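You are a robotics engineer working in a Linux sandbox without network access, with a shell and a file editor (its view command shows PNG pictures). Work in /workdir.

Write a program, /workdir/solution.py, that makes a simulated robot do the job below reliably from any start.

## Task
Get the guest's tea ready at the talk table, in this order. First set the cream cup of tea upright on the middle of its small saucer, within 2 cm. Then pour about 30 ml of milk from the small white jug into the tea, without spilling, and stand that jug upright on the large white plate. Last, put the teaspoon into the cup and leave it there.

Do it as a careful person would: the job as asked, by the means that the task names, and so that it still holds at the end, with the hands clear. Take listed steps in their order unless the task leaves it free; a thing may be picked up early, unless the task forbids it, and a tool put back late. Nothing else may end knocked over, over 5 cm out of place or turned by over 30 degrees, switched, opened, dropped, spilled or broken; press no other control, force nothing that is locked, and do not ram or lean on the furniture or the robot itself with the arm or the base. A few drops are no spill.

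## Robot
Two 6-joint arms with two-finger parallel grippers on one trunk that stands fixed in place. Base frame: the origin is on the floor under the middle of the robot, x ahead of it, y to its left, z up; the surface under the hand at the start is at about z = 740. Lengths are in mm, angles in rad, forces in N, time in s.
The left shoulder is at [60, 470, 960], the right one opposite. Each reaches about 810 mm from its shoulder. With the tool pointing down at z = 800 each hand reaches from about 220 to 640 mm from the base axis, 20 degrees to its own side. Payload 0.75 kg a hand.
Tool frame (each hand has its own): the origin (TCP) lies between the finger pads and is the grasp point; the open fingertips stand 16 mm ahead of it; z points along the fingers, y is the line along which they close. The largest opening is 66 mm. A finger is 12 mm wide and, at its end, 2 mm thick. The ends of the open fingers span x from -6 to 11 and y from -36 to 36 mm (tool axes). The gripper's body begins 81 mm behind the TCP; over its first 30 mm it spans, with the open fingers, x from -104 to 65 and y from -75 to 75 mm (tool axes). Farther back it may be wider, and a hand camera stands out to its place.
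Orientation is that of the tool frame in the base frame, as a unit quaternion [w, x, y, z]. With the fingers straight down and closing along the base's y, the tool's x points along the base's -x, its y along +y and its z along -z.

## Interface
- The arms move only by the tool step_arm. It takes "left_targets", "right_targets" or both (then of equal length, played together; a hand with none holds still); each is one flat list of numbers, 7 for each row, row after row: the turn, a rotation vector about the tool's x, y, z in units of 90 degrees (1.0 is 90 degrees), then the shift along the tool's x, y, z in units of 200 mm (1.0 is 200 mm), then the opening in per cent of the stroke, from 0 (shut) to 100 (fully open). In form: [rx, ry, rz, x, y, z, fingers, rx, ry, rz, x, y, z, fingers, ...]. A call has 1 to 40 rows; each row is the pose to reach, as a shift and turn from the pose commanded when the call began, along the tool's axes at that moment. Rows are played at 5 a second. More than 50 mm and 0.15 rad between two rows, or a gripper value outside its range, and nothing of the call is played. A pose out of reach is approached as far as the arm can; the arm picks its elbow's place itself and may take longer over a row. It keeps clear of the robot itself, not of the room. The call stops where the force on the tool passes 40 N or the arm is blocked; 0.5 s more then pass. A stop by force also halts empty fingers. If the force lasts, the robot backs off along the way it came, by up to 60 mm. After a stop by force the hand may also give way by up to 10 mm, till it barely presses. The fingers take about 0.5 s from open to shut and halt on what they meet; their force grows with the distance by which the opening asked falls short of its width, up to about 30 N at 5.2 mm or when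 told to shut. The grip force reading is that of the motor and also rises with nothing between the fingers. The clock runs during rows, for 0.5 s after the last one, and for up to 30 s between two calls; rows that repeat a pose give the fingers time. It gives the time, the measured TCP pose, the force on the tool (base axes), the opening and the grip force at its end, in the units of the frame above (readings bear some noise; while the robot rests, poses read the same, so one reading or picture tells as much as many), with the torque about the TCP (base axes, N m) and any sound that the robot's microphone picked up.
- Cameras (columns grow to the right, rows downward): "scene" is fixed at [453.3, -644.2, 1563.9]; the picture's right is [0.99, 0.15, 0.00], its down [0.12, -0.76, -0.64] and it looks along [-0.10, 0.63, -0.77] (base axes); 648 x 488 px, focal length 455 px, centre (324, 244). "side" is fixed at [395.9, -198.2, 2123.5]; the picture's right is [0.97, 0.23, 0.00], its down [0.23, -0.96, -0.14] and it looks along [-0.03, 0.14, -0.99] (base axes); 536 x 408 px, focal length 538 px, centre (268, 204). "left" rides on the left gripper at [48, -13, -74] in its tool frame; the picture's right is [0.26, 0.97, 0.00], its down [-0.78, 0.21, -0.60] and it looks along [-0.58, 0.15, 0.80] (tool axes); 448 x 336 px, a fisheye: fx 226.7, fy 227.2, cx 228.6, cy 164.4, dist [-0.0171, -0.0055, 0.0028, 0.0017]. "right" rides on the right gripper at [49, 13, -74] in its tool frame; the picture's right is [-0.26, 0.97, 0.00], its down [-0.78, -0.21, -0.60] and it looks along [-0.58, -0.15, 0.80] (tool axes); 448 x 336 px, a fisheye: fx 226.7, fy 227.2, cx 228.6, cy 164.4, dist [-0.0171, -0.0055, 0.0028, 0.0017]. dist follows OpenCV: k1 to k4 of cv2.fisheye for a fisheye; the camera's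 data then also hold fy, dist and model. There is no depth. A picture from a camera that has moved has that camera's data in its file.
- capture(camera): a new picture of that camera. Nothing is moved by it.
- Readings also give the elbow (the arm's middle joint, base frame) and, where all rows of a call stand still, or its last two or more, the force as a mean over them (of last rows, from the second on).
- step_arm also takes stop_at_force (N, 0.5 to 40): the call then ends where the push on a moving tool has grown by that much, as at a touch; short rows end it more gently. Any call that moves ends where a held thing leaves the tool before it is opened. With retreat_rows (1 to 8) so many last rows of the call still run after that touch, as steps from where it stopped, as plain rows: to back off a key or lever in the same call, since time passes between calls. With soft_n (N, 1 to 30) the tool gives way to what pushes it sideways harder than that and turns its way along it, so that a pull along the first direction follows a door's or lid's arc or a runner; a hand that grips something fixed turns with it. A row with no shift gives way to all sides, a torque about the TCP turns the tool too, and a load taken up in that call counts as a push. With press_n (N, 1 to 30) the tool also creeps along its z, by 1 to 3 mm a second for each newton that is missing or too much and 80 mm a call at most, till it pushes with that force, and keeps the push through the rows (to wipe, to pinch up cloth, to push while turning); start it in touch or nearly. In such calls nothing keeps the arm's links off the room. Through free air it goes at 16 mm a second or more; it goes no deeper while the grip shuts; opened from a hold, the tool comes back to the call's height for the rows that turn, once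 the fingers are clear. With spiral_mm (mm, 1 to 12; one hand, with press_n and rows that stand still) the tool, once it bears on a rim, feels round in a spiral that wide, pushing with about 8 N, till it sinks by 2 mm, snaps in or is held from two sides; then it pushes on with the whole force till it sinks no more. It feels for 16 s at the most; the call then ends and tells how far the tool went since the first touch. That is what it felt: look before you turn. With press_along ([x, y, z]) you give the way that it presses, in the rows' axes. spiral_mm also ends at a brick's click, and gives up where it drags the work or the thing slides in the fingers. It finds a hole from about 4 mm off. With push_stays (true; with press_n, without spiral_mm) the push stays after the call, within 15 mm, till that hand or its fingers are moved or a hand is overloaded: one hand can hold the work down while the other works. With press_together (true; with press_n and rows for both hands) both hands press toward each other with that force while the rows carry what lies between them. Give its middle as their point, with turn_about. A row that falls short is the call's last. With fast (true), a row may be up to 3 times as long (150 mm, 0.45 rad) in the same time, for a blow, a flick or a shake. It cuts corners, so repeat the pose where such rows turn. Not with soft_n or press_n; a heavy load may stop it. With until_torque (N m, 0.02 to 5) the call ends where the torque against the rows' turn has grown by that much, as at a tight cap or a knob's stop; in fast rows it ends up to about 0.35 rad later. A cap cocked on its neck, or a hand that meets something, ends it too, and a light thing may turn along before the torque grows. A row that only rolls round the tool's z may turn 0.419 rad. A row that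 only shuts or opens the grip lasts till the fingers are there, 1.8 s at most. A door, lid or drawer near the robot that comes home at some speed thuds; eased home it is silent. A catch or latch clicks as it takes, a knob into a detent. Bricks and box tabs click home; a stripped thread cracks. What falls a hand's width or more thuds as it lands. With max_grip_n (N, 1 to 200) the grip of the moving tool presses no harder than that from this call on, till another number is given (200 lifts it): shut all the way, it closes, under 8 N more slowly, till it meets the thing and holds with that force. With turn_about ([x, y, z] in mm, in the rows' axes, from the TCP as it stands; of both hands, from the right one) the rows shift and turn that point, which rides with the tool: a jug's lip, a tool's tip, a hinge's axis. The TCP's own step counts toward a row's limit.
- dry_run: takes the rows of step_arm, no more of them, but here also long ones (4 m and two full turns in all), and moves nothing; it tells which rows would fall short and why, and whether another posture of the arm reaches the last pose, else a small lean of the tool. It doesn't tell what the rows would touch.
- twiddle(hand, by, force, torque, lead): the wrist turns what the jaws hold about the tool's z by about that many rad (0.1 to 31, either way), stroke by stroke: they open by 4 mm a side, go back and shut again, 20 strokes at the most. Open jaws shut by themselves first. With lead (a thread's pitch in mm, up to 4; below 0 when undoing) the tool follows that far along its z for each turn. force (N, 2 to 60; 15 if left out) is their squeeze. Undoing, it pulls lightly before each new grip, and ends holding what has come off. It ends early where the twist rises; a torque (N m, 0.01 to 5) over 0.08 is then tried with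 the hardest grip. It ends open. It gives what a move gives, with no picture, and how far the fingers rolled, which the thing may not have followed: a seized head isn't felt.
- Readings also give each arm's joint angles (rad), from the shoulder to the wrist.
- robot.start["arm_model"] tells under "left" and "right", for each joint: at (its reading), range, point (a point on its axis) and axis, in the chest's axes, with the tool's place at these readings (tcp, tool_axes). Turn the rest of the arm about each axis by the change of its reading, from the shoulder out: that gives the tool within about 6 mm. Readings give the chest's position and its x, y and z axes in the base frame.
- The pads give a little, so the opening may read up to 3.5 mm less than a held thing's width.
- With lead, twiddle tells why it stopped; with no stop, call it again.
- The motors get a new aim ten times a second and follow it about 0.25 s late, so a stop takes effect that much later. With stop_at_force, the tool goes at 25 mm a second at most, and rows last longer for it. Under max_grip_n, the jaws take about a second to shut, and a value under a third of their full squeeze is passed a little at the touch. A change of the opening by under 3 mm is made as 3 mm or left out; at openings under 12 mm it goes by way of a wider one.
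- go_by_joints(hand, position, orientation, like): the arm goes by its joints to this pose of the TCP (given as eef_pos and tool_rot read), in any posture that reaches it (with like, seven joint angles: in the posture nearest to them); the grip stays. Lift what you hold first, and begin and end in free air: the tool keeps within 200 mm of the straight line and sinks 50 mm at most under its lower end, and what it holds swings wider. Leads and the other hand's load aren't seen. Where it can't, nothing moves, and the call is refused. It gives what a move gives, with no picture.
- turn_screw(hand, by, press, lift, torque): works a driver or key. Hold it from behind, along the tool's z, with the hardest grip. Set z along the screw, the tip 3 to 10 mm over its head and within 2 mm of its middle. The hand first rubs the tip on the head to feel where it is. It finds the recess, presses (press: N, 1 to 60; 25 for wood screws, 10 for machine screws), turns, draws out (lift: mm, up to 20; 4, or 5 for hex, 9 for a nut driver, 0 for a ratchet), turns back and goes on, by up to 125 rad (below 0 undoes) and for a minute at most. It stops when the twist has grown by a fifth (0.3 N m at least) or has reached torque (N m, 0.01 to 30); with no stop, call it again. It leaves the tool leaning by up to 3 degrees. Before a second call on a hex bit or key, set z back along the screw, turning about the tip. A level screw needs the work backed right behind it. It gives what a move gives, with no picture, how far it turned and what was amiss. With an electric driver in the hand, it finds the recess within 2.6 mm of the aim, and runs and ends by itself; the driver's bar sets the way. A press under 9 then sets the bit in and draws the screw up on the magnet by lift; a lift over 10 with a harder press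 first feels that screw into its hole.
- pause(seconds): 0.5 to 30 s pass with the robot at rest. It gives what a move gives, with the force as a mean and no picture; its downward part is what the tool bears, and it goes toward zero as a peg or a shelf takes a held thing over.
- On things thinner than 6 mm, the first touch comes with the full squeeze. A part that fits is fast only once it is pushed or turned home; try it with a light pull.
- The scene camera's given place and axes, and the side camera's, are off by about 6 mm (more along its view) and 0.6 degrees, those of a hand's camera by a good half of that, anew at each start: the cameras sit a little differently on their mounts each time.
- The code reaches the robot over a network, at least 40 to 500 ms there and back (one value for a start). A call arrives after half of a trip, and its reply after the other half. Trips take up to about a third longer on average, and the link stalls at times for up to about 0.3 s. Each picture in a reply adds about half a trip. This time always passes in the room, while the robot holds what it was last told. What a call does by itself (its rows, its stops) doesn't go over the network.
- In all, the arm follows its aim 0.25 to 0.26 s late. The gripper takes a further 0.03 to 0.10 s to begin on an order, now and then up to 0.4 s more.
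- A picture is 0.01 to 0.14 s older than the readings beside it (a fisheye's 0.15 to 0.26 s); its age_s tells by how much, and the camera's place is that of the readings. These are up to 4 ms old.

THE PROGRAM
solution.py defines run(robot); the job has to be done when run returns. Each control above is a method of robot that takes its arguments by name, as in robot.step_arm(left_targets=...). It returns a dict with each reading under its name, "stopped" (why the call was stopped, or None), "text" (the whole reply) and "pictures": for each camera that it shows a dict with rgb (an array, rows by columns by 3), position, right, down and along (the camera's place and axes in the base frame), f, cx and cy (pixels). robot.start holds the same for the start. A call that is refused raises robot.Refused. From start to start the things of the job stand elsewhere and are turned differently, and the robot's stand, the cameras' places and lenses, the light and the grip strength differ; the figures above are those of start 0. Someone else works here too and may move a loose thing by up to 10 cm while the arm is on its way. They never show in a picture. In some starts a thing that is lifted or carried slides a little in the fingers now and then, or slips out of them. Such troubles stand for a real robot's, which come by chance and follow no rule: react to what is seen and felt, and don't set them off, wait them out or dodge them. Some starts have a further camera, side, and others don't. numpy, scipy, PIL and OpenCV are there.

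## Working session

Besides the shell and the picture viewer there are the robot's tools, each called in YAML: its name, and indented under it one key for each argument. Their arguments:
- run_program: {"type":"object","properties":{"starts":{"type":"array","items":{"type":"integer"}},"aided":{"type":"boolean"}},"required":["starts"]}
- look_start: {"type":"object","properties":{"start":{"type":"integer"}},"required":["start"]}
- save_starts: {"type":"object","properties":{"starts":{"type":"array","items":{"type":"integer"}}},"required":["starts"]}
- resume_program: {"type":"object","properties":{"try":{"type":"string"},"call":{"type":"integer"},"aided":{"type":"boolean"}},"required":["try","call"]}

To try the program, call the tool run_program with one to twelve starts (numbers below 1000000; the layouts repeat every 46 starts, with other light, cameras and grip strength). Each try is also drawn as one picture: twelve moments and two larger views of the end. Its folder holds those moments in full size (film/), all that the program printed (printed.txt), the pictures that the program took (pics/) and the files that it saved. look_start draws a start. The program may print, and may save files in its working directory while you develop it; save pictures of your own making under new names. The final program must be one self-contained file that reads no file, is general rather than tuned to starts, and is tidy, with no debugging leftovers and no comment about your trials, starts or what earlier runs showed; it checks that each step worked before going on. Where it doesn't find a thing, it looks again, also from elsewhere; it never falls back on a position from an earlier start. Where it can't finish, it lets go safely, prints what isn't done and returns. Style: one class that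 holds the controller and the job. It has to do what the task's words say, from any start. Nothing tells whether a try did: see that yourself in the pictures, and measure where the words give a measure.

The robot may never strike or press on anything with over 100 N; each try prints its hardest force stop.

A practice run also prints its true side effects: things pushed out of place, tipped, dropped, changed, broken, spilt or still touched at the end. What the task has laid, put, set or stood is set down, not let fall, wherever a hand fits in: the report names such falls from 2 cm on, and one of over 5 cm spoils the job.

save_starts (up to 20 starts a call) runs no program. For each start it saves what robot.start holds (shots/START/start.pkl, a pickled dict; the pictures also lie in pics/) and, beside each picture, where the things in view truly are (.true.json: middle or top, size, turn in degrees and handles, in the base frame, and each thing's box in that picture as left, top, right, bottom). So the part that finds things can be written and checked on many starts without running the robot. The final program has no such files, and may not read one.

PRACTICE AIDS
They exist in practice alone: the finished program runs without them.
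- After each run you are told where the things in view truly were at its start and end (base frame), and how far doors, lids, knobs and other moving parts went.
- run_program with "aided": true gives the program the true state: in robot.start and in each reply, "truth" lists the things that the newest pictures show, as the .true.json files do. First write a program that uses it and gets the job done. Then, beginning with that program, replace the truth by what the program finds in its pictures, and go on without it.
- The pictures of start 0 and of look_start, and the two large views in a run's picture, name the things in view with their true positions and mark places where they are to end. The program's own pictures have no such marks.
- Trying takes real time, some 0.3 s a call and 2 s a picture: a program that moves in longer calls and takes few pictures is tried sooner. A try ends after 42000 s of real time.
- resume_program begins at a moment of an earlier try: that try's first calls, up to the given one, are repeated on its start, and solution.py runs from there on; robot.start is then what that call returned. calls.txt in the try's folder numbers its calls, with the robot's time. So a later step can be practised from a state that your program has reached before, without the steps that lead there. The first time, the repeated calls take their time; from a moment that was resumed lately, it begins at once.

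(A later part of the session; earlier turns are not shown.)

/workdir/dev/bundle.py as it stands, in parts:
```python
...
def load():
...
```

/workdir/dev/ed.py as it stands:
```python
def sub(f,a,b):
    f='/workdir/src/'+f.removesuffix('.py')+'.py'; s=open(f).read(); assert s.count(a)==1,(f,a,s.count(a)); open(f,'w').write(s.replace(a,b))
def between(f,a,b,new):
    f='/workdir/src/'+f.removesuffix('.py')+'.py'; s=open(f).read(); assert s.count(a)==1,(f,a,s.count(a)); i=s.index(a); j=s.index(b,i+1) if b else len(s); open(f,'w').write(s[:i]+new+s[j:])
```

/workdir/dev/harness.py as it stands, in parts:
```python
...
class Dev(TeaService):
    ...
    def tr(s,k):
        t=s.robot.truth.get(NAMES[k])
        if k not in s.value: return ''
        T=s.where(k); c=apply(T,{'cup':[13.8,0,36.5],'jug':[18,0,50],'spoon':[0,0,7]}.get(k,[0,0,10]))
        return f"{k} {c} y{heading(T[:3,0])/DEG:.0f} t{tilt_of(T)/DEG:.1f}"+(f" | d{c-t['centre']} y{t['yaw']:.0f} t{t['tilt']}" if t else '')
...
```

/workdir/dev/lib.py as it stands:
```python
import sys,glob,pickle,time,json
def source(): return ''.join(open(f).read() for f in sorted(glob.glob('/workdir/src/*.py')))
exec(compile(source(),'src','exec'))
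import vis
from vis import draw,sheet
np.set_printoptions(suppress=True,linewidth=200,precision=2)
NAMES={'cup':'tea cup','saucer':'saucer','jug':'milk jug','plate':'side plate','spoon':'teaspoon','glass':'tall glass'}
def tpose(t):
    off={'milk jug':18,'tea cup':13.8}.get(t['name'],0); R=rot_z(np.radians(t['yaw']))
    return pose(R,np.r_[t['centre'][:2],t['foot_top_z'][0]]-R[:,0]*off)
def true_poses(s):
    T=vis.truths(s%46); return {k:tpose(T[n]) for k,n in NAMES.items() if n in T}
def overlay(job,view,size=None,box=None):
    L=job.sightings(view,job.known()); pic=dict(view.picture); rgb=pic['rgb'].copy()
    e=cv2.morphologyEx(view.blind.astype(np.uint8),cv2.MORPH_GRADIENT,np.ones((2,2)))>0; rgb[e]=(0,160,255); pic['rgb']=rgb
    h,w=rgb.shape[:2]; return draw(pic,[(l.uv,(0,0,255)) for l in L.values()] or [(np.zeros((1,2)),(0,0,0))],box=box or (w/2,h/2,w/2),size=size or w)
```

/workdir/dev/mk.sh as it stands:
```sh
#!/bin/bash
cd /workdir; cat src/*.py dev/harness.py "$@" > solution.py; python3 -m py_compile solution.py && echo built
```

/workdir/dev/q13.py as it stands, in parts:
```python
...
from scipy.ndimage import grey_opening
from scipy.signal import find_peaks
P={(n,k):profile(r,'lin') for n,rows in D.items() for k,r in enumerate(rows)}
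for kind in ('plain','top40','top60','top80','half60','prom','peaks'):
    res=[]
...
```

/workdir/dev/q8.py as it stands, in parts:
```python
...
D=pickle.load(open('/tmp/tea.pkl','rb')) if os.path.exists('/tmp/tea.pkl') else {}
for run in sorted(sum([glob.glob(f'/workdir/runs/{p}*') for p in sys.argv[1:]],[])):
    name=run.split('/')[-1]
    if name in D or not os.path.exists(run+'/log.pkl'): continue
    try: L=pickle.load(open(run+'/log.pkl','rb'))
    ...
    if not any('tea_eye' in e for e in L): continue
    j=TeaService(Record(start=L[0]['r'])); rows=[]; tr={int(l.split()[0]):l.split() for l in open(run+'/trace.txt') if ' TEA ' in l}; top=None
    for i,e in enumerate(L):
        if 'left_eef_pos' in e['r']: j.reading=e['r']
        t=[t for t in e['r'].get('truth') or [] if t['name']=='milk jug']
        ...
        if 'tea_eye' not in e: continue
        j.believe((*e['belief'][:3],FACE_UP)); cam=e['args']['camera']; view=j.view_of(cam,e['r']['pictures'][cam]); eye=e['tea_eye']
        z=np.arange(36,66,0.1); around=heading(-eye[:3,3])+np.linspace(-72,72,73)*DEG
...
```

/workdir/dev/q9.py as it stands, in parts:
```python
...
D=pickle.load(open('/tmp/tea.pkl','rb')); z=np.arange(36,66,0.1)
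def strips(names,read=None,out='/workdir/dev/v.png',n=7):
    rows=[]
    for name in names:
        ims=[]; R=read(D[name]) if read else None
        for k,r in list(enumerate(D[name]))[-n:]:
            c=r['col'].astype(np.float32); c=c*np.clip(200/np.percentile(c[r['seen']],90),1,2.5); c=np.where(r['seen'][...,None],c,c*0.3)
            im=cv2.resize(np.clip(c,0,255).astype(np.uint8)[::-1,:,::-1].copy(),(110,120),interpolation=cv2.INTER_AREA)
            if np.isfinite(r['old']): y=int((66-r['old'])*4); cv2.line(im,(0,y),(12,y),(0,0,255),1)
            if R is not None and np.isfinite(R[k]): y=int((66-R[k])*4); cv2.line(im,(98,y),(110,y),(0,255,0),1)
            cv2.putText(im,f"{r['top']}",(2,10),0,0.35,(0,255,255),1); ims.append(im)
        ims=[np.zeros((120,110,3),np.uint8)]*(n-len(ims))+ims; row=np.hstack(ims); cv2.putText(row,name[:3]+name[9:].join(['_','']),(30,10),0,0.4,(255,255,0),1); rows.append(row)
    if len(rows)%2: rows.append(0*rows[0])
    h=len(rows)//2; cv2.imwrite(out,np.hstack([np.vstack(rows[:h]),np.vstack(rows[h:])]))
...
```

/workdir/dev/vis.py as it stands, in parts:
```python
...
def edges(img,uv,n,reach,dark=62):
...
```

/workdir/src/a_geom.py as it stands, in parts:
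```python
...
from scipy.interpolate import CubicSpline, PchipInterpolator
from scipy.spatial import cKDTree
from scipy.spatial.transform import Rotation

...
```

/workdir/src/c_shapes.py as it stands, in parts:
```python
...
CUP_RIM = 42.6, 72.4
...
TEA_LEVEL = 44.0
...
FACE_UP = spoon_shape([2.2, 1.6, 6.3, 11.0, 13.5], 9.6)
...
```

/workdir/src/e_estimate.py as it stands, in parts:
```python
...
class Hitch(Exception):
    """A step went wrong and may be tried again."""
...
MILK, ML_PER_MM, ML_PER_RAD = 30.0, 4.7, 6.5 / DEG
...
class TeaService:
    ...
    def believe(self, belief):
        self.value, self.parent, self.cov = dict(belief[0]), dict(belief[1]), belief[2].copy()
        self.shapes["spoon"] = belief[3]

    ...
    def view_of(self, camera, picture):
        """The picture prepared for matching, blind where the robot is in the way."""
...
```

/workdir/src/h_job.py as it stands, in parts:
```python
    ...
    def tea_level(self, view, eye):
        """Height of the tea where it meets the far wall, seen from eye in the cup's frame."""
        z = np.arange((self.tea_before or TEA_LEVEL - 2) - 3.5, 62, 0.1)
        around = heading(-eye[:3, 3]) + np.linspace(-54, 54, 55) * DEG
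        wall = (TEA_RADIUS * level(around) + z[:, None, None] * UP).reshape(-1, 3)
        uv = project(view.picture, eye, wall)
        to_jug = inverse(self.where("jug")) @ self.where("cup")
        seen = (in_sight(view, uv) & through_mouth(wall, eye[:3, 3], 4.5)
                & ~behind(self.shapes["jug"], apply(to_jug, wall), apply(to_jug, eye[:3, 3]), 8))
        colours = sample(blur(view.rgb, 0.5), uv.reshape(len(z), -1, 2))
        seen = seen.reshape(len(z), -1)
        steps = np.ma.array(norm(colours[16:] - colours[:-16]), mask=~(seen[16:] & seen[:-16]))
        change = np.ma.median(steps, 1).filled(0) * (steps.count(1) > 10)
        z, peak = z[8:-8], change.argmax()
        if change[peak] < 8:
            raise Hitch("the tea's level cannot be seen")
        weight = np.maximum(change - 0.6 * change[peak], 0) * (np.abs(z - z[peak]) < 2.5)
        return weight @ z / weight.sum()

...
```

```bash
cd /workdir; export OMP_NUM_THREADS=1; cat > /tmp/e.py <<'E'
import sys; sys.path.insert(0,'/workdir/dev')
from ed import *
sub('a_geom','from scipy.spatial import cKDTree\n','from scipy.signal import find_peaks\nfrom scipy.spatial import cKDTree\n')
sub('h_job','''        """Height of the tea where it meets the far wall, seen from eye in the cup's frame."""
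        z = np.arange((self.tea_before or TEA_LEVEL - 2) - 3.5, 62, 0.1)
''','''        """Height of the tea where it meets the far wall, seen from eye in the cup's frame.

        The tea can only rise, so edges well below its last level are reflections on it.
        """
        z = np.arange(TEA_LEVEL - 8, CUP_RIM[1] - 6, 0.1)
        last = (self.tea_before or TEA_LEVEL - 3) + self.poured / ML_PER_MM
''')
sub('h_job','''        z, peak = z[8:-8], change.argmax()
        if change[peak] < 8:
            raise Hitch("the tea's level cannot be seen")
''','''        z, (peaks, edges) = z[8:-8], find_peaks(change, prominence=5)
        clear = edges["prominences"] * (z[peaks] > last - 2) * (z[peaks] < CUP_RIM[1] - 11)
        if not clear.any():
            raise Hitch("the tea's level cannot be seen")
        peak = peaks[clear.argmax()]
''')
E
python3 /tmp/e.py; cat > dev/q14.py <<'E'
from lib import *
import os
for run in sorted(sum([glob.glob(f'/workdir/runs/{p}*') for p in sys.argv[1:]],[])):
    try: L=pickle.load(open(run+'/log.pkl','rb'))
    except Exception: continue
    if not any('tea_eye' in e for e in L): continue
    j=TeaService(Record(start=L[0]['r'])); tr={int(l.split()[0]):l.split() for l in open(run+'/trace.txt') if ' TEA ' in l}; out=[]
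    for i,e in enumerate(L):
        if 'left_eef_pos' in e['r']: j.reading=e['r']
        if 'tea_eye' not in e: continue
        j.believe((*e['belief'][:3],FACE_UP)); cam=e['args']['camera']; view=j.view_of(cam,e['r']['pictures'][cam])
        try:
            h=j.tea_level(view,e['tea_eye']); j.tea_before=j.tea_before or h; j.poured=(h-j.tea_before)*ML_PER_MM
            old=float(tr[i][2]) if i in tr else np.nan
            out.append(f'{j.poured:.0f}'+('' if abs(h-old)<0.15 else f'[{h-old:+.1f}]'))
        except Hitch: out.append('X')
    print(run.split('/')[-1].replace('start',''),' '.join(out),flush=True); del L
E
cd dev; timeout 570 python3 q14.py 02 03
```

```text
Traceback (most recent call last):
  File "/workdir/dev/q14.py", line 7, in <module>
    j=TeaService(Record(start=L[0]['r'])); tr={int(l.split()[0]):l.split() for l in open(run+'/trace.txt') if ' TEA ' in l}; out=[]
  File "src", line 775, in __init__
KeyError: 'right'
```

```bash
cd /workdir/dev; export OMP_NUM_THREADS=1; timeout 570 python3 q14.py 021 026 027 030 031 032 033 034 035 037
```

```text
021_1 0 -1 -1 -1 -2 -1 24 32
021_16 0 -1 -0 0 12 22 29
021_20 0 -1 0 1 5 22 29
021_34 0 2 1 1 13 24 26 30
021_7 0 -0 -0 -0 1 8 21 28
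021_9 0 2 2 3 4 20 30
026_11 0 1 11 24 29 27 25 25 26 31
026_14 0 0 -2 -1 17 37
026_2 0
026_3 0 1 1 6 27 33
026_8 0 2 2 2 20[-0.3] 29[-0.3]
027_10 0 -2 -3 -4[-0.2] 19 24 32
027_13 0 1 4 23 28
027_2 0 0 -1 15 23 29
027_26 0 -0 3 22 28
027_6 0 3 4 20 29
030_11 0 2 11 24 27
030_13 0 0 7 20 30
030_15 0 -0 5 17 28
030_2 0 0 -1 11 23 28
030_5 0 -1 -1 13 23 32
030_7 0
031_63 0 1 1 1 19 29
031_64 0 1 -1 -1 18[+0.2] 42[+1.7]
031_65 0 1 10 23 29
031_67 0 -0 -1 -0 9 30
031_68 0 2 3 4 20 27
031_7 0 0 1 1 12 29
032_69 0 1 1 4 14 27 32
032_70 0 -1 -1 -0 14[-1.1] 27[-0.7]
032_71 0 -0 -2 -2 16[-0.5] 22[-0.3] 24[-0.6] 29[-0.7]
032_73 0 -3 -4 -3 14 23 27
032_74 0 -1 -1 16 29
032_75 0 0 -0 4 16 26[-0.5]
033_72 0 1 4 17 26 31
033_76 0 -1 1 12 24 30
033_77 0 1 1 14[-0.6] 21 28
033_78 0 3 3 2 15 26 34
033_79 0 -1 2 7 21[-0.6] 28[-0.6]
033_81 0 1 1 1 8[+nan] 13 11[+nan] 16 14[+nan] 15[-0.2] 11[+nan] 15 11[+nan] 17 13[-0.5] 14[-0.3] 16[+nan] 15 14[-0.7] 12[-1.1] 14[-1.0] 16[-1.1] 20[-0.9] 25[-1.2]
034_104 0 2 1 2 6 23 29
034_64 0 2 2 0 13 23 31
034_72 0 -1 -3 23 29
034_81 0 -1 -2 -2 6 23 28
034_93 0 0 0 12 22 31
034_96 0 -1 -1 14 25 29
035_100 0 -0 0 3 19 30
035_94 0 -0 5 24 31
035_95 0 -1 1 41
035_97 0 0 -1 2 26 31
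035_98 0 0 10 23 27 29
035_99 0 -2 -2 -2 -1 13 25 27
037_101 0 2 1 11 23 29
037_102 0 -0 6 22 26 30
037_103 0 1 1 2 14 28
037_105 0 1 1 10 27 31
037_106 0 -0 -1 1 14 20[+6.4] 43[+10.9] 53[+13.4]
037_107 0 1 -1 13 29
```

```bash
cd /workdir; export OMP_NUM_THREADS=1; dev/mk.sh; cp -r src old/src_038; df -h /workdir | tail -1; cat dev/sum.sh
```

```text
built
/dev/vda        252G  8.8G   73G  11% /cat: dev/sum.sh: No such file or directory
```

run_program:
  starts: [106,108,109,110,111,112]
  aided: true

```text
start 106: the program ran to its end; ended at 525 s after 273 calls; force stops 0; side effects: none; picture: runs/038_start106/film.png
truly, at the start (base frame, mm): tea cup middle [327.0, 105.0, 777.0], turned -90.0 degrees; saucer middle [468.0, -115.0, 751.0], turned -109.0 degrees; milk jug middle [596.0, -297.0, 790.0], turned -88.0 degrees; side plate middle [377.0, -313.0, 750.0], turned 179.0 degrees; teaspoon middle [346.0, -100.0, 747.0], turned 98.0 degrees; tall glass middle [696.0, -186.0, 815.0], turned -90.0 degrees
truly, at the end (base frame, mm): tea cup middle [472.0, -125.0, 782.0], turned -74.0 degrees; saucer middle [468.0, -115.0, 751.0], turned -109.0 degrees; milk jug middle [377.0, -330.0, 796.0], turned -90.0 degrees; side plate middle [377.0, -313.0, 750.0], turned 179.0 degrees; teaspoon middle [493.0, -120.0, 805.0], turned 165.0 degrees; flyer middle [323.0, -613.0, 760.0], its own corners [[272.0, -507.0, 760.0], [269.0, -717.0, 760.0], [374.0, -719.0, 760.0], [377.0, -509.0, 760.0]], 100% lying open; flyer middle [335.0, -616.0, 760.0], its own corners [[280.0, -512.0, 760.0], [285.0, -722.0, 760.0], [390.0, -720.0, 760.0], [385.0, -510.0, 760.0]], 100% lying open; banded flyer bundle middle [317.0, -612.0, 750.0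], turned -90.0 degrees; butter colour leaf middle [342.0, 508.0, 742.0], turned to -0.0 degrees (shut 0.0, open 360.0); linen colour leaf middle [329.0, 493.0, 742.0], turned to -0.0 degrees (shut 0.0, open 360.0); oat milk colour leaf middle [322.0, 476.0, 741.0], turned to -0.0 degrees (shut 0.0, open 360.0); almond colour leaf middle [361.0, 519.0, 742.0], turned to -0.0 degrees (shut 0.0, open 360.0); ivory colour leaf middle [320.0, 457.0, 741.0], turned to -0.0 degrees (shut 0.0, open 360.0); paint pot lid middle [511.0, -731.0, 969.0], turned -96.0 degrees; shell colour leaf middle [383.0, 523.0, 742.0], turned to -0.0 degrees (shut 0.0, open 360.0); paint pot middle [511.0, -731.0, 937.0], turned -96.0 degrees
truly, parts that move: dove colour leaf turns from 0 (shut) to 360 (open) degrees: 0 at the start, 0 to 0 on the way, 0 at the end; paper colour leaf turns from 0 (shut) to 360 (open) degrees: 0 at the start, 0 to 0 on the way, 0 at the end; mixed whites fan deck cover turns from 0 (shut) to 360 (open) degrees: 0 at the start, 0 to 0 on the way, 0 at the end; salt colour leaf turns from 0 (shut) to 360 (open) degrees: 0 at the start, 0 to 0 on the way, 0 at the end; mist colour leaf turns from 0 (shut) to 360 (open) degrees: 0 at the start, 0 to 0 on the way, 0 at the end; snow colour leaf turns from 0 (shut) to 360 (open) degrees: 0 at the start, 0 to 0 on the way, -0 at the end; chalk colour leaf turns from 0 (shut) to 360 (open) degrees: 0 at the start, 0 to 0 on the way, 0 at the end; almond colour leaf turns from 0 (shut) to 360 (open) degrees: 0 at the start, 0 to 0 on the way, -0 at the end
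poured 30.6 real 1511s cpu 98s

start 108: the program ran to its end; ended at 565 s after 291 calls; force stops 0; side effects: none; picture: runs/038_start108/film.png
truly, at the start (base frame, mm): tea cup middle [423.0, 106.0, 777.0], turned -90.0 degrees; saucer middle [451.0, -73.0, 751.0], turned 31.0 degrees; milk jug middle [595.0, -113.0, 790.0], turned 91.0 degrees; side plate middle [367.0, -323.0, 750.0], turned 115.0 degrees; teaspoon middle [301.0, 39.0, 747.0], turned -114.0 degrees; dove colour leaf middle [486.0, 288.0, 742.0], turned to 0.0 degrees (shut 0.0, open 360.0); paper colour leaf middle [474.0, 301.0, 743.0], turned to 0.0 degrees (shut 0.0, open 360.0); mist colour leaf middle [500.0, 278.0, 742.0], turned to 0.0 degrees (shut 0.0, open 360.0); cool whites fan deck cover middle [467.0, 318.0, 743.0], turned to 0.0 degrees (shut 0.0, open 360.0); salt colour leaf middle [516.0, 273.0, 742.0], turned to 0.0 degrees (shut 0.0, open 360.0); mixed whites fan deck cover middle [357.0, 365.0, 747.0], turned to 0.0 degrees (shut 0.0, open 360.0); salt colour leaf middle [357.0, 365.0, 747.0], turned to 0.0 degrees (shut 0.0, open 360.0); snow colour leaf middle [357.0, 365.0, 746.0], turned to 0.0 degrees (shut 0.0, open 360.0); chalk colour leaf middle [357.0, 365.0, 744.0], turned to 0.0 degrees (shut 0.0, open 360.0); almond colour leaf middle [357.0, 365.0, 743.0], turned to 0.0 degrees (shut 0.0, open 360.0); oat milk colour leaf middle [357.0, 365.0, 742.0], turned to 0.0 degrees (shut 0.0, open 360.0)
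truly, at the end (base frame, mm): tea cup middle [460.0, -82.0, 782.0], turned -45.0 degrees; saucer middle [451.0, -73.0, 751.0], turned 31.0 degrees; milk jug middle [350.0, -321.0, 796.0], turned 177.0 degrees; side plate middle [367.0, -323.0, 750.0], turned 115.0 degrees; teaspoon middle [477.0, -80.0, 806.0], turned 165.0 degrees; flyer middle [323.0, -613.0, 760.0], its own corners [[272.0, -507.0, 760.0], [269.0, -717.0, 760.0], [374.0, -719.0, 760.0], [377.0, -509.0, 760.0]], 100% lying open; flyer middle [335.0, -616.0, 760.0], its own corners [[280.0, -512.0, 760.0], [285.0, -722.0, 760.0], [390.0, -720.0, 760.0], [385.0, -510.0, 760.0]], 100% lying open; banded flyer bundle middle [317.0, -612.0, 750.0], turned -89.0 degrees; butter colour leaf middle [342.0, 508.0, 742.0], turned to -0.0 degrees (shut 0.0, open 360.0); linen colour leaf middle [329.0, 493.0, 742.0], turned to -0.0 degrees (shut 0.0, open 360.0); oat milk colour leaf middle [322.0, 476.0, 741.0], turned to -0.0 degrees (shut 0.0, open 360.0); almond colour leaf middle [361.0, 519.0, 742.0], turned to -0.0 degrees (shut 0.0, open 360.0); ivory colour leaf middle [320.0, 457.0, 741.0], turned to -0.0 degrees (shut 0.0, open 360.0); shell colour leaf middle [383.0, 523.0, 742.0], turned to -0.0 degrees (shut 0.0, open 360.0); paint pot lid middle [511.0, -731.0, 969.0], turned -96.0 degrees; pearl colour leaf middle [406.0, 518.0, 743.0], turned to 0.0 degrees (shut 0.0, open 360.0)
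truly, parts that move: dove colour leaf turns from 0 (shut) to 360 (open) degrees: 0 at the start, 0 to 0 on the way, 0 at the end; paper colour leaf turns from 0 (shut) to 360 (open) degrees: 0 at the start, 0 to 0 on the way, 0 at the end; mist colour leaf turns from 0 (shut) to 360 (open) degrees: 0 at the start, 0 to 0 on the way, 0 at the end; cool whites fan deck cover turns from 0 (shut) to 360 (open) degrees: 0 at the start, 0 to 0 on the way, 0 at the end; salt colour leaf turns from 0 (shut) to 360 (open) degrees: 0 at the start, 0 to 0 on the way, 0 at the end; mixed whites fan deck cover turns from 0 (shut) to 360 (open) degrees: 0 at the start, 0 to 0 on the way, 0 at the end; salt colour leaf turns from 0 (shut) to 360 (open) degrees: 0 at the start, 0 to 0 on the way, 0 at the end; snow colour leaf turns from 0 (shut) to 360 (open) degrees: 0 at the start, 0 to 0 on the way, -0 at the end
poured 29.0 real 1534s cpu 108s

start 109: the program ran to its end; ended at 768 s after 376 calls; force stops 0; side effects: none; picture: runs/038_start109/film.png
truly, at the start (base frame, mm): tea cup middle [506.0, 143.0, 777.0], turned -90.0 degrees; saucer middle [514.0, -56.0, 751.0], turned -35.0 degrees; milk jug middle [627.0, -331.0, 790.0], turned 2.0 degrees; side plate middle [411.0, -262.0, 750.0], turned 88.0 degrees; teaspoon middle [362.0, -1.0, 747.0], turned -107.0 degrees; mixed whites fan deck cover middle [407.0, 365.0, 747.0], turned to 0.0 degrees (shut 0.0, open 360.0); salt colour leaf middle [407.0, 365.0, 747.0], turned to 0.0 degrees (shut 0.0, open 360.0); snow colour leaf middle [407.0, 365.0, 746.0], turned to 0.0 degrees (shut 0.0, open 360.0); frost colour leaf middle [407.0, 366.0, 746.0], turned to 0.0 degrees (shut 0.0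, open 360.0); chalk colour leaf middle [407.0, 365.0, 744.0], turned to 0.0 degrees (shut 0.0, open 360.0); almond colour leaf middle [407.0, 365.0, 743.0], turned to 0.0 degrees (shut 0.0, open 360.0); oat milk colour leaf middle [407.0, 365.0, 742.0], turned to 0.0 degrees (shut 0.0, open 360.0); mixed whites fan deck middle [407.0, 365.0, 745.0], turned -180.0 degrees; paper colour leaf middle [524.0, 301.0, 743.0], turned to 0.0 degrees (shut 0.0, open 360.0); dove colour leaf middle [536.0, 288.0, 742.0], turned to 0.0 degrees (shut 0.0, open 360.0); cool whites fan deck cover middle [517.0, 318.0, 743.0], turned to 0.0 degrees (shut 0.0, open 360.0)
truly, at the end (base frame, mm): tea cup middle [510.0, -62.0, 782.0], turned -134.0 degrees; saucer middle [514.0, -56.0, 751.0], turned -35.0 degrees; milk jug middle [410.0, -242.0, 796.0], turned 91.0 degrees; side plate middle [411.0, -262.0, 750.0], turned 88.0 degrees; teaspoon middle [521.0, -23.0, 806.0], turned -90.0 degrees; flyer middle [373.0, -613.0, 760.0], its own corners [[322.0, -507.0, 760.0], [319.0, -717.0, 760.0], [424.0, -719.0, 760.0], [427.0, -509.0, 760.0]], 100% lying open; flyer middle [385.0, -616.0, 760.0], its own corners [[330.0, -512.0, 760.0], [335.0, -722.0, 760.0], [440.0, -720.0, 760.0], [435.0, -510.0, 760.0]], 100% lying open; banded flyer bundle middle [367.0, -612.0, 750.0], turned -89.0 degrees; linen colour leaf middle [379.0, 493.0, 742.0], turned to -0.0 degrees (shut 0.0, open 360.0); oat milk colour leaf middle [372.0, 476.0, 741.0], turned to -0.0 degrees (shut 0.0, open 360.0); butter colour leaf middle [392.0, 508.0, 742.0], turned to -0.0 degrees (shut 0.0, open 360.0); ivory colour leaf middle [370.0, 457.0, 741.0], turned to -0.0 degrees (shut 0.0, open 360.0); almond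 colour leaf middle [411.0, 519.0, 742.0], turned to -0.0 degrees (shut 0.0, open 360.0); shell colour leaf middle [433.0, 523.0, 742.0], turned to -0.0 degrees (shut 0.0, open 360.0); pearl colour leaf middle [456.0, 518.0, 743.0], turned to 0.0 degrees (shut 0.0, open 360.0); paint pot lid middle [561.0, -731.0, 969.0], turned -96.0 degrees
truly, parts that move: mixed whites fan deck cover turns from 0 (shut) to 360 (open) degrees: 0 at the start, 0 to 0 on the way, 0 at the end; salt colour leaf turns from 0 (shut) to 360 (open) degrees: 0 at the start, 0 to 0 on the way, 0 at the end; snow colour leaf turns from 0 (shut) to 360 (open) degrees: 0 at the start, 0 to 0 on the way, 0 at the end; frost colour leaf turns from 0 (shut) to 360 (open) degrees: 0 at the start, 0 to 0 on the way, 0 at the end; chalk colour leaf turns from 0 (shut) to 360 (open) degrees: 0 at the start, 0 to 0 on the way, 0 at the end; almond colour leaf turns from 0 (shut) to 360 (open) degrees: 0 at the start, 0 to 0 on the way, -0 at the end; oat milk colour leaf turns from 0 (shut) to 360 (open) degrees: 0 at the start, 0 to 0 on the way, -0 at the end; paper colour leaf turns from 0 (shut) to 360 (open) degrees: 0 at the start, 0 to 0 on the way, 0 at the end
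poured 28.4 real 2616s cpu 184s

start 110: the program ran to its end; ended at 726 s after 308 calls; force stops 0; side effects: none; picture: runs/038_start110/film.png
truly, at the start (base frame, mm): tea cup middle [455.0, 132.0, 777.0], turned -90.0 degrees; saucer middle [426.0, -61.0, 751.0], turned 1.0 degrees; milk jug middle [562.0, -224.0, 790.0], turned -158.0 degrees; side plate middle [348.0, -308.0, 750.0], turned 111.0 degrees; teaspoon middle [278.0, -70.0, 747.0], turned -75.0 degrees; dove colour leaf middle [486.0, 338.0, 742.0], turned to 0.0 degrees (shut 0.0, open 360.0); mist colour leaf middle [500.0, 328.0, 742.0], turned to 0.0 degrees (shut 0.0, open 360.0); paper colour leaf middle [474.0, 351.0, 743.0], turned to 0.0 degrees (shut 0.0, open 360.0); salt colour leaf middle [516.0, 323.0, 742.0], turned to 0.0 degrees (shut 0.0, open 360.0); cool whites fan deck cover middle [467.0, 368.0, 743.0], turned to 0.0 degrees (shut 0.0, open 360.0); cool whites fan deck middle [467.0, 368.0, 743.0], turned -165.0 degrees; salt colour leaf middle [357.0, 415.0, 747.0], turned to 0.0 degrees (shut 0.0, open 360.0); mixed whites fan deck cover middle [357.0, 415.0, 747.0], turned to 0.0 degrees (shut 0.0, open 360.0); cloud colour leaf middle [533.0, 322.0, 741.0], turned to 0.0 degrees (shut 0.0, open 360.0); snow colour leaf middle [357.0, 415.0, 746.0], turned to 0.0 degrees (shut 0.0, open 360.0); chalk colour leaf middle [357.0, 415.0, 744.0], turned to 0.0 degrees (shut 0.0, open 360.0)
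truly, at the end (base frame, mm): tea cup middle [436.0, -72.0, 782.0], turned -45.0 degrees; saucer middle [426.0, -61.0, 751.0], turned 1.0 degrees; milk jug middle [368.0, -310.0, 796.0], turned -15.0 degrees; side plate middle [348.0, -308.0, 750.0], turned 111.0 degrees; teaspoon middle [419.0, -34.0, 806.0], turned -75.0 degrees; flyer middle [323.0, -563.0, 760.0], its own corners [[272.0, -457.0, 760.0], [269.0, -667.0, 760.0], [374.0, -669.0, 760.0], [377.0, -459.0, 760.0]], 100% lying open; flyer middle [335.0, -566.0, 760.0], its own corners [[280.0, -462.0, 760.0], [285.0, -672.0, 760.0], [390.0, -670.0, 760.0], [385.0, -460.0, 760.0]], 100% lying open; banded flyer bundle middle [317.0, -562.0, 750.0], turned -89.0 degrees; oat milk colour leaf middle [322.0, 526.0, 741.0], turned to -0.0 degrees (shut 0.0, open 360.0); linen colour leaf middle [329.0, 543.0, 742.0], turned to -0.0 degrees (shut 0.0, open 360.0); paint pot lid middle [511.0, -681.0, 969.0], turned -96.0 degrees; ivory colour leaf middle [320.0, 507.0, 741.0], turned to -0.0 degrees (shut 0.0, open 360.0); butter colour leaf middle [342.0, 558.0, 742.0], turned to -0.0 degrees (shut 0.0, open 360.0); paint pot lid middle [463.0, -757.0, 969.0], turned -110.0 degrees; almond colour leaf middle [361.0, 569.0, 742.0], turned to -0.0 degrees (shut 0.0, open 360.0); paint pot middle [511.0, -681.0, 937.0], turned -96.0 degrees
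truly, parts that move: dove colour leaf turns from 0 (shut) to 360 (open) degrees: 0 at the start, 0 to 0 on the way, 0 at the end; mist colour leaf turns from 0 (shut) to 360 (open) degrees: 0 at the start, 0 to 0 on the way, 0 at the end; paper colour leaf turns from 0 (shut) to 360 (open) degrees: 0 at the start, 0 to 0 on the way, 0 at the end; salt colour leaf turns from 0 (shut) to 360 (open) degrees: 0 at the start, 0 to 0 on the way, 0 at the end; cool whites fan deck cover turns from 0 (shut) to 360 (open) degrees: 0 at the start, 0 to 0 on the way, 0 at the end; salt colour leaf turns from 0 (shut) to 360 (open) degrees: 0 at the start, 0 to 0 on the way, 0 at the end; mixed whites fan deck cover turns from 0 (shut) to 360 (open) degrees: 0 at the start, 0 to 0 on the way, 0 at the end; cloud colour leaf turns from 0 (shut) to 360 (open) degrees: 0 at the start, 0 to 0 on the way, 0 at the end
poured 29.7 real 1888s cpu 111s

start 111: the program ran to its end; ended at 1309 s after 656 calls; force stops 0; side effects: none; picture: runs/038_start111/film.png
truly, at the start (base frame, mm): tea cup middle [313.0, 208.0, 777.0], turned -90.0 degrees; saucer middle [477.0, 145.0, 751.0], turned 179.0 degrees; milk jug middle [461.0, -186.0, 790.0], turned -83.0 degrees; side plate middle [292.0, -219.0, 750.0], turned 2.0 degrees; teaspoon middle [266.0, 17.0, 747.0], turned -49.0 degrees; mist colour leaf middle [450.0, 378.0, 742.0], turned to 0.0 degrees (shut 0.0, open 360.0); dove colour leaf middle [436.0, 388.0, 742.0], turned to 0.0 degrees (shut 0.0, open 360.0); salt colour leaf middle [466.0, 373.0, 742.0], turned to 0.0 degrees (shut 0.0, open 360.0); paper colour leaf middle [424.0, 401.0, 743.0], turned to 0.0 degrees (shut 0.0, open 360.0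); cloud colour leaf middle [483.0, 372.0, 741.0], turned to 0.0 degrees (shut 0.0, open 360.0); cool whites fan deck cover middle [417.0, 418.0, 743.0], turned to 0.0 degrees (shut 0.0, open 360.0); cool whites fan deck middle [417.0, 418.0, 743.0], turned -165.0 degrees; frost colour leaf middle [500.0, 377.0, 741.0], turned to -0.0 degrees (shut 0.0, open 360.0); snow colour leaf middle [515.0, 385.0, 741.0], turned to -0.0 degrees (shut 0.0, open 360.0); mixed whites fan deck cover middle [307.0, 465.0, 747.0], turned to 0.0 degrees (shut 0.0, open 360.0); salt colour leaf middle [307.0, 465.0, 747.0], turned to 0.0 degrees (shut 0.0, open 360.0)
truly, at the end (base frame, mm): tea cup middle [524.0, 141.0, 782.0], turned 4.0 degrees; saucer middle [512.0, 140.0, 751.0], turned -177.0 degrees; milk jug middle [279.0, -204.0, 796.0], turned 134.0 degrees; side plate middle [292.0, -219.0, 750.0], turned 2.0 degrees; teaspoon middle [534.0, 142.0, 803.0], turned 176.0 degrees; paint pot lid middle [413.0, -707.0, 969.0], turned -110.0 degrees; paint pot lid middle [461.0, -631.0, 969.0], turned -96.0 degrees; paint pot middle [413.0, -707.0, 937.0], turned -110.0 degrees; paint pot middle [461.0, -631.0, 937.0], turned -96.0 degrees; paint pot lid middle [436.0, -672.0, 889.0], turned -109.0 degrees; flyer middle [273.0, -513.0, 760.0], its own corners [[222.0, -407.0, 760.0], [219.0, -617.0, 760.0], [324.0, -619.0, 760.0], [327.0, -409.0, 760.0]], 100% lying open; flyer middle [285.0, -516.0, 760.0], its own corners [[230.0, -412.0, 760.0], [235.0, -622.0, 760.0], [340.0, -620.0, 760.0], [335.0, -410.0, 760.0]], 100% lying open; paint pot lid middle [390.0, -743.0, 889.0], turned -98.0 degrees; paint pot lid middle [479.0, -601.0, 889.0], turned -92.0 degrees; banded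 flyer bundle middle [267.0, -512.0, 750.0], turned -89.0 degrees; paint pot middle [436.0, -672.0, 858.0], turned -109.0 degrees
truly, parts that move: mist colour leaf turns from 0 (shut) to 360 (open) degrees: 0 at the start, 0 to 0 on the way, 0 at the end; dove colour leaf turns from 0 (shut) to 360 (open) degrees: 0 at the start, 0 to 0 on the way, 0 at the end; salt colour leaf turns from 0 (shut) to 360 (open) degrees: 0 at the start, 0 to 0 on the way, 0 at the end; paper colour leaf turns from 0 (shut) to 360 (open) degrees: 0 at the start, 0 to 0 on the way, 0 at the end; cloud colour leaf turns from 0 (shut) to 360 (open) degrees: 0 at the start, 0 to 0 on the way, 0 at the end; cool whites fan deck cover turns from 0 (shut) to 360 (open) degrees: 0 at the start, 0 to 0 on the way, 0 at the end; frost colour leaf turns from 0 (shut) to 360 (open) degrees: -0 at the start, -0 to -0 on the way, -0 at the end; snow colour leaf turns from 0 (shut) to 360 (open) degrees: -0 at the start, -0 to -0 on the way, 0 at the end
HITCH 542 the right arm stopped: stopped in row 11 (right hand): the held thing left the tool; the commanded pose is now the measured one
poured 29.5 real 3228s cpu 292s

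start 112: the program ran to its end; ended at 624 s after 286 calls; force stops 0; side effects: spilled 10 ml or g; something was spilt; picture: runs/038_start112/film.png
truly, at the start (base frame, mm): tea cup middle [403.0, 179.0, 777.0], turned -90.0 degrees; saucer middle [504.0, 19.0, 751.0], turned 76.0 degrees; milk jug middle [538.0, -143.0, 790.0], turned 76.0 degrees; side plate middle [319.0, -212.0, 750.0], turned 85.0 degrees; teaspoon middle [296.0, 33.0, 747.0], turned 83.0 degrees; tall glass middle [646.0, -86.0, 815.0], turned -90.0 degrees
truly, at the end (base frame, mm): tea cup middle [508.0, 8.0, 782.0], turned -75.0 degrees; saucer middle [504.0, 19.0, 751.0], turned 76.0 degrees; milk jug middle [336.0, -201.0, 796.0], turned 29.0 degrees; side plate middle [319.0, -212.0, 750.0], turned 85.0 degrees; teaspoon middle [514.0, -8.0, 807.0], turned 104.0 degrees; paint pot lid middle [413.0, -707.0, 969.0], turned -110.0 degrees; paint pot lid middle [461.0, -631.0, 969.0], turned -96.0 degrees; paint pot middle [413.0, -707.0, 937.0], turned -110.0 degrees; paint pot middle [461.0, -631.0, 937.0], turned -96.0 degrees; paint pot lid middle [436.0, -672.0, 889.0], turned -109.0 degrees; paint pot lid middle [390.0, -743.0, 889.0], turned -98.0 degrees; paint pot lid middle [479.0, -601.0, 889.0], turned -92.0 degrees; flyer middle [273.0, -513.0, 760.0], its own corners [[222.0, -407.0, 760.0], [219.0, -617.0, 760.0], [324.0, -619.0, 760.0], [327.0, -409.0, 760.0]], 100% lying open; flyer middle [285.0, -516.0, 760.0], its own corners [[230.0, -412.0, 760.0], [235.0, -622.0, 760.0], [340.0, -620.0, 760.0], [335.0, -410.0, 760.0]], 100% lying open; paint pot middle [436.0, -672.0, 858.0], turned -109.0 degrees; banded flyer bundle middle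 [267.0, -512.0, 750.0], turned -90.0 degrees
truly, parts that move: ivory colour leaf turns from 0 (shut) to 360 (open) degrees: -0 at the start, -0 to -0 on the way, -0 at the end; oat milk colour leaf turns from 0 (shut) to 360 (open) degrees: -0 at the start, -0 to -0 on the way, -0 at the end; linen colour leaf turns from 0 (shut) to 360 (open) degrees: -0 at the start, -0 to -0 on the way, -0 at the end; butter colour leaf turns from 0 (shut) to 360 (open) degrees: -0 at the start, -0 to -0 on the way, -0 at the end; almond colour leaf turns from 0 (shut) to 360 (open) degrees: -0 at the start, -0 to -0 on the way, -0 at the end; mixed whites fan deck cover turns from 0 (shut) to 360 (open) degrees: 0 at the start, 0 to 0 on the way, 0 at the end; salt colour leaf turns from 0 (shut) to 360 (open) degrees: 0 at the start, 0 to 0 on the way, 0 at the end; shell colour leaf turns from 0 (shut) to 360 (open) degrees: -0 at the start, -0 to -0 on the way, -0 at the end
poured 30.8 real 1738s cpu 121s
```

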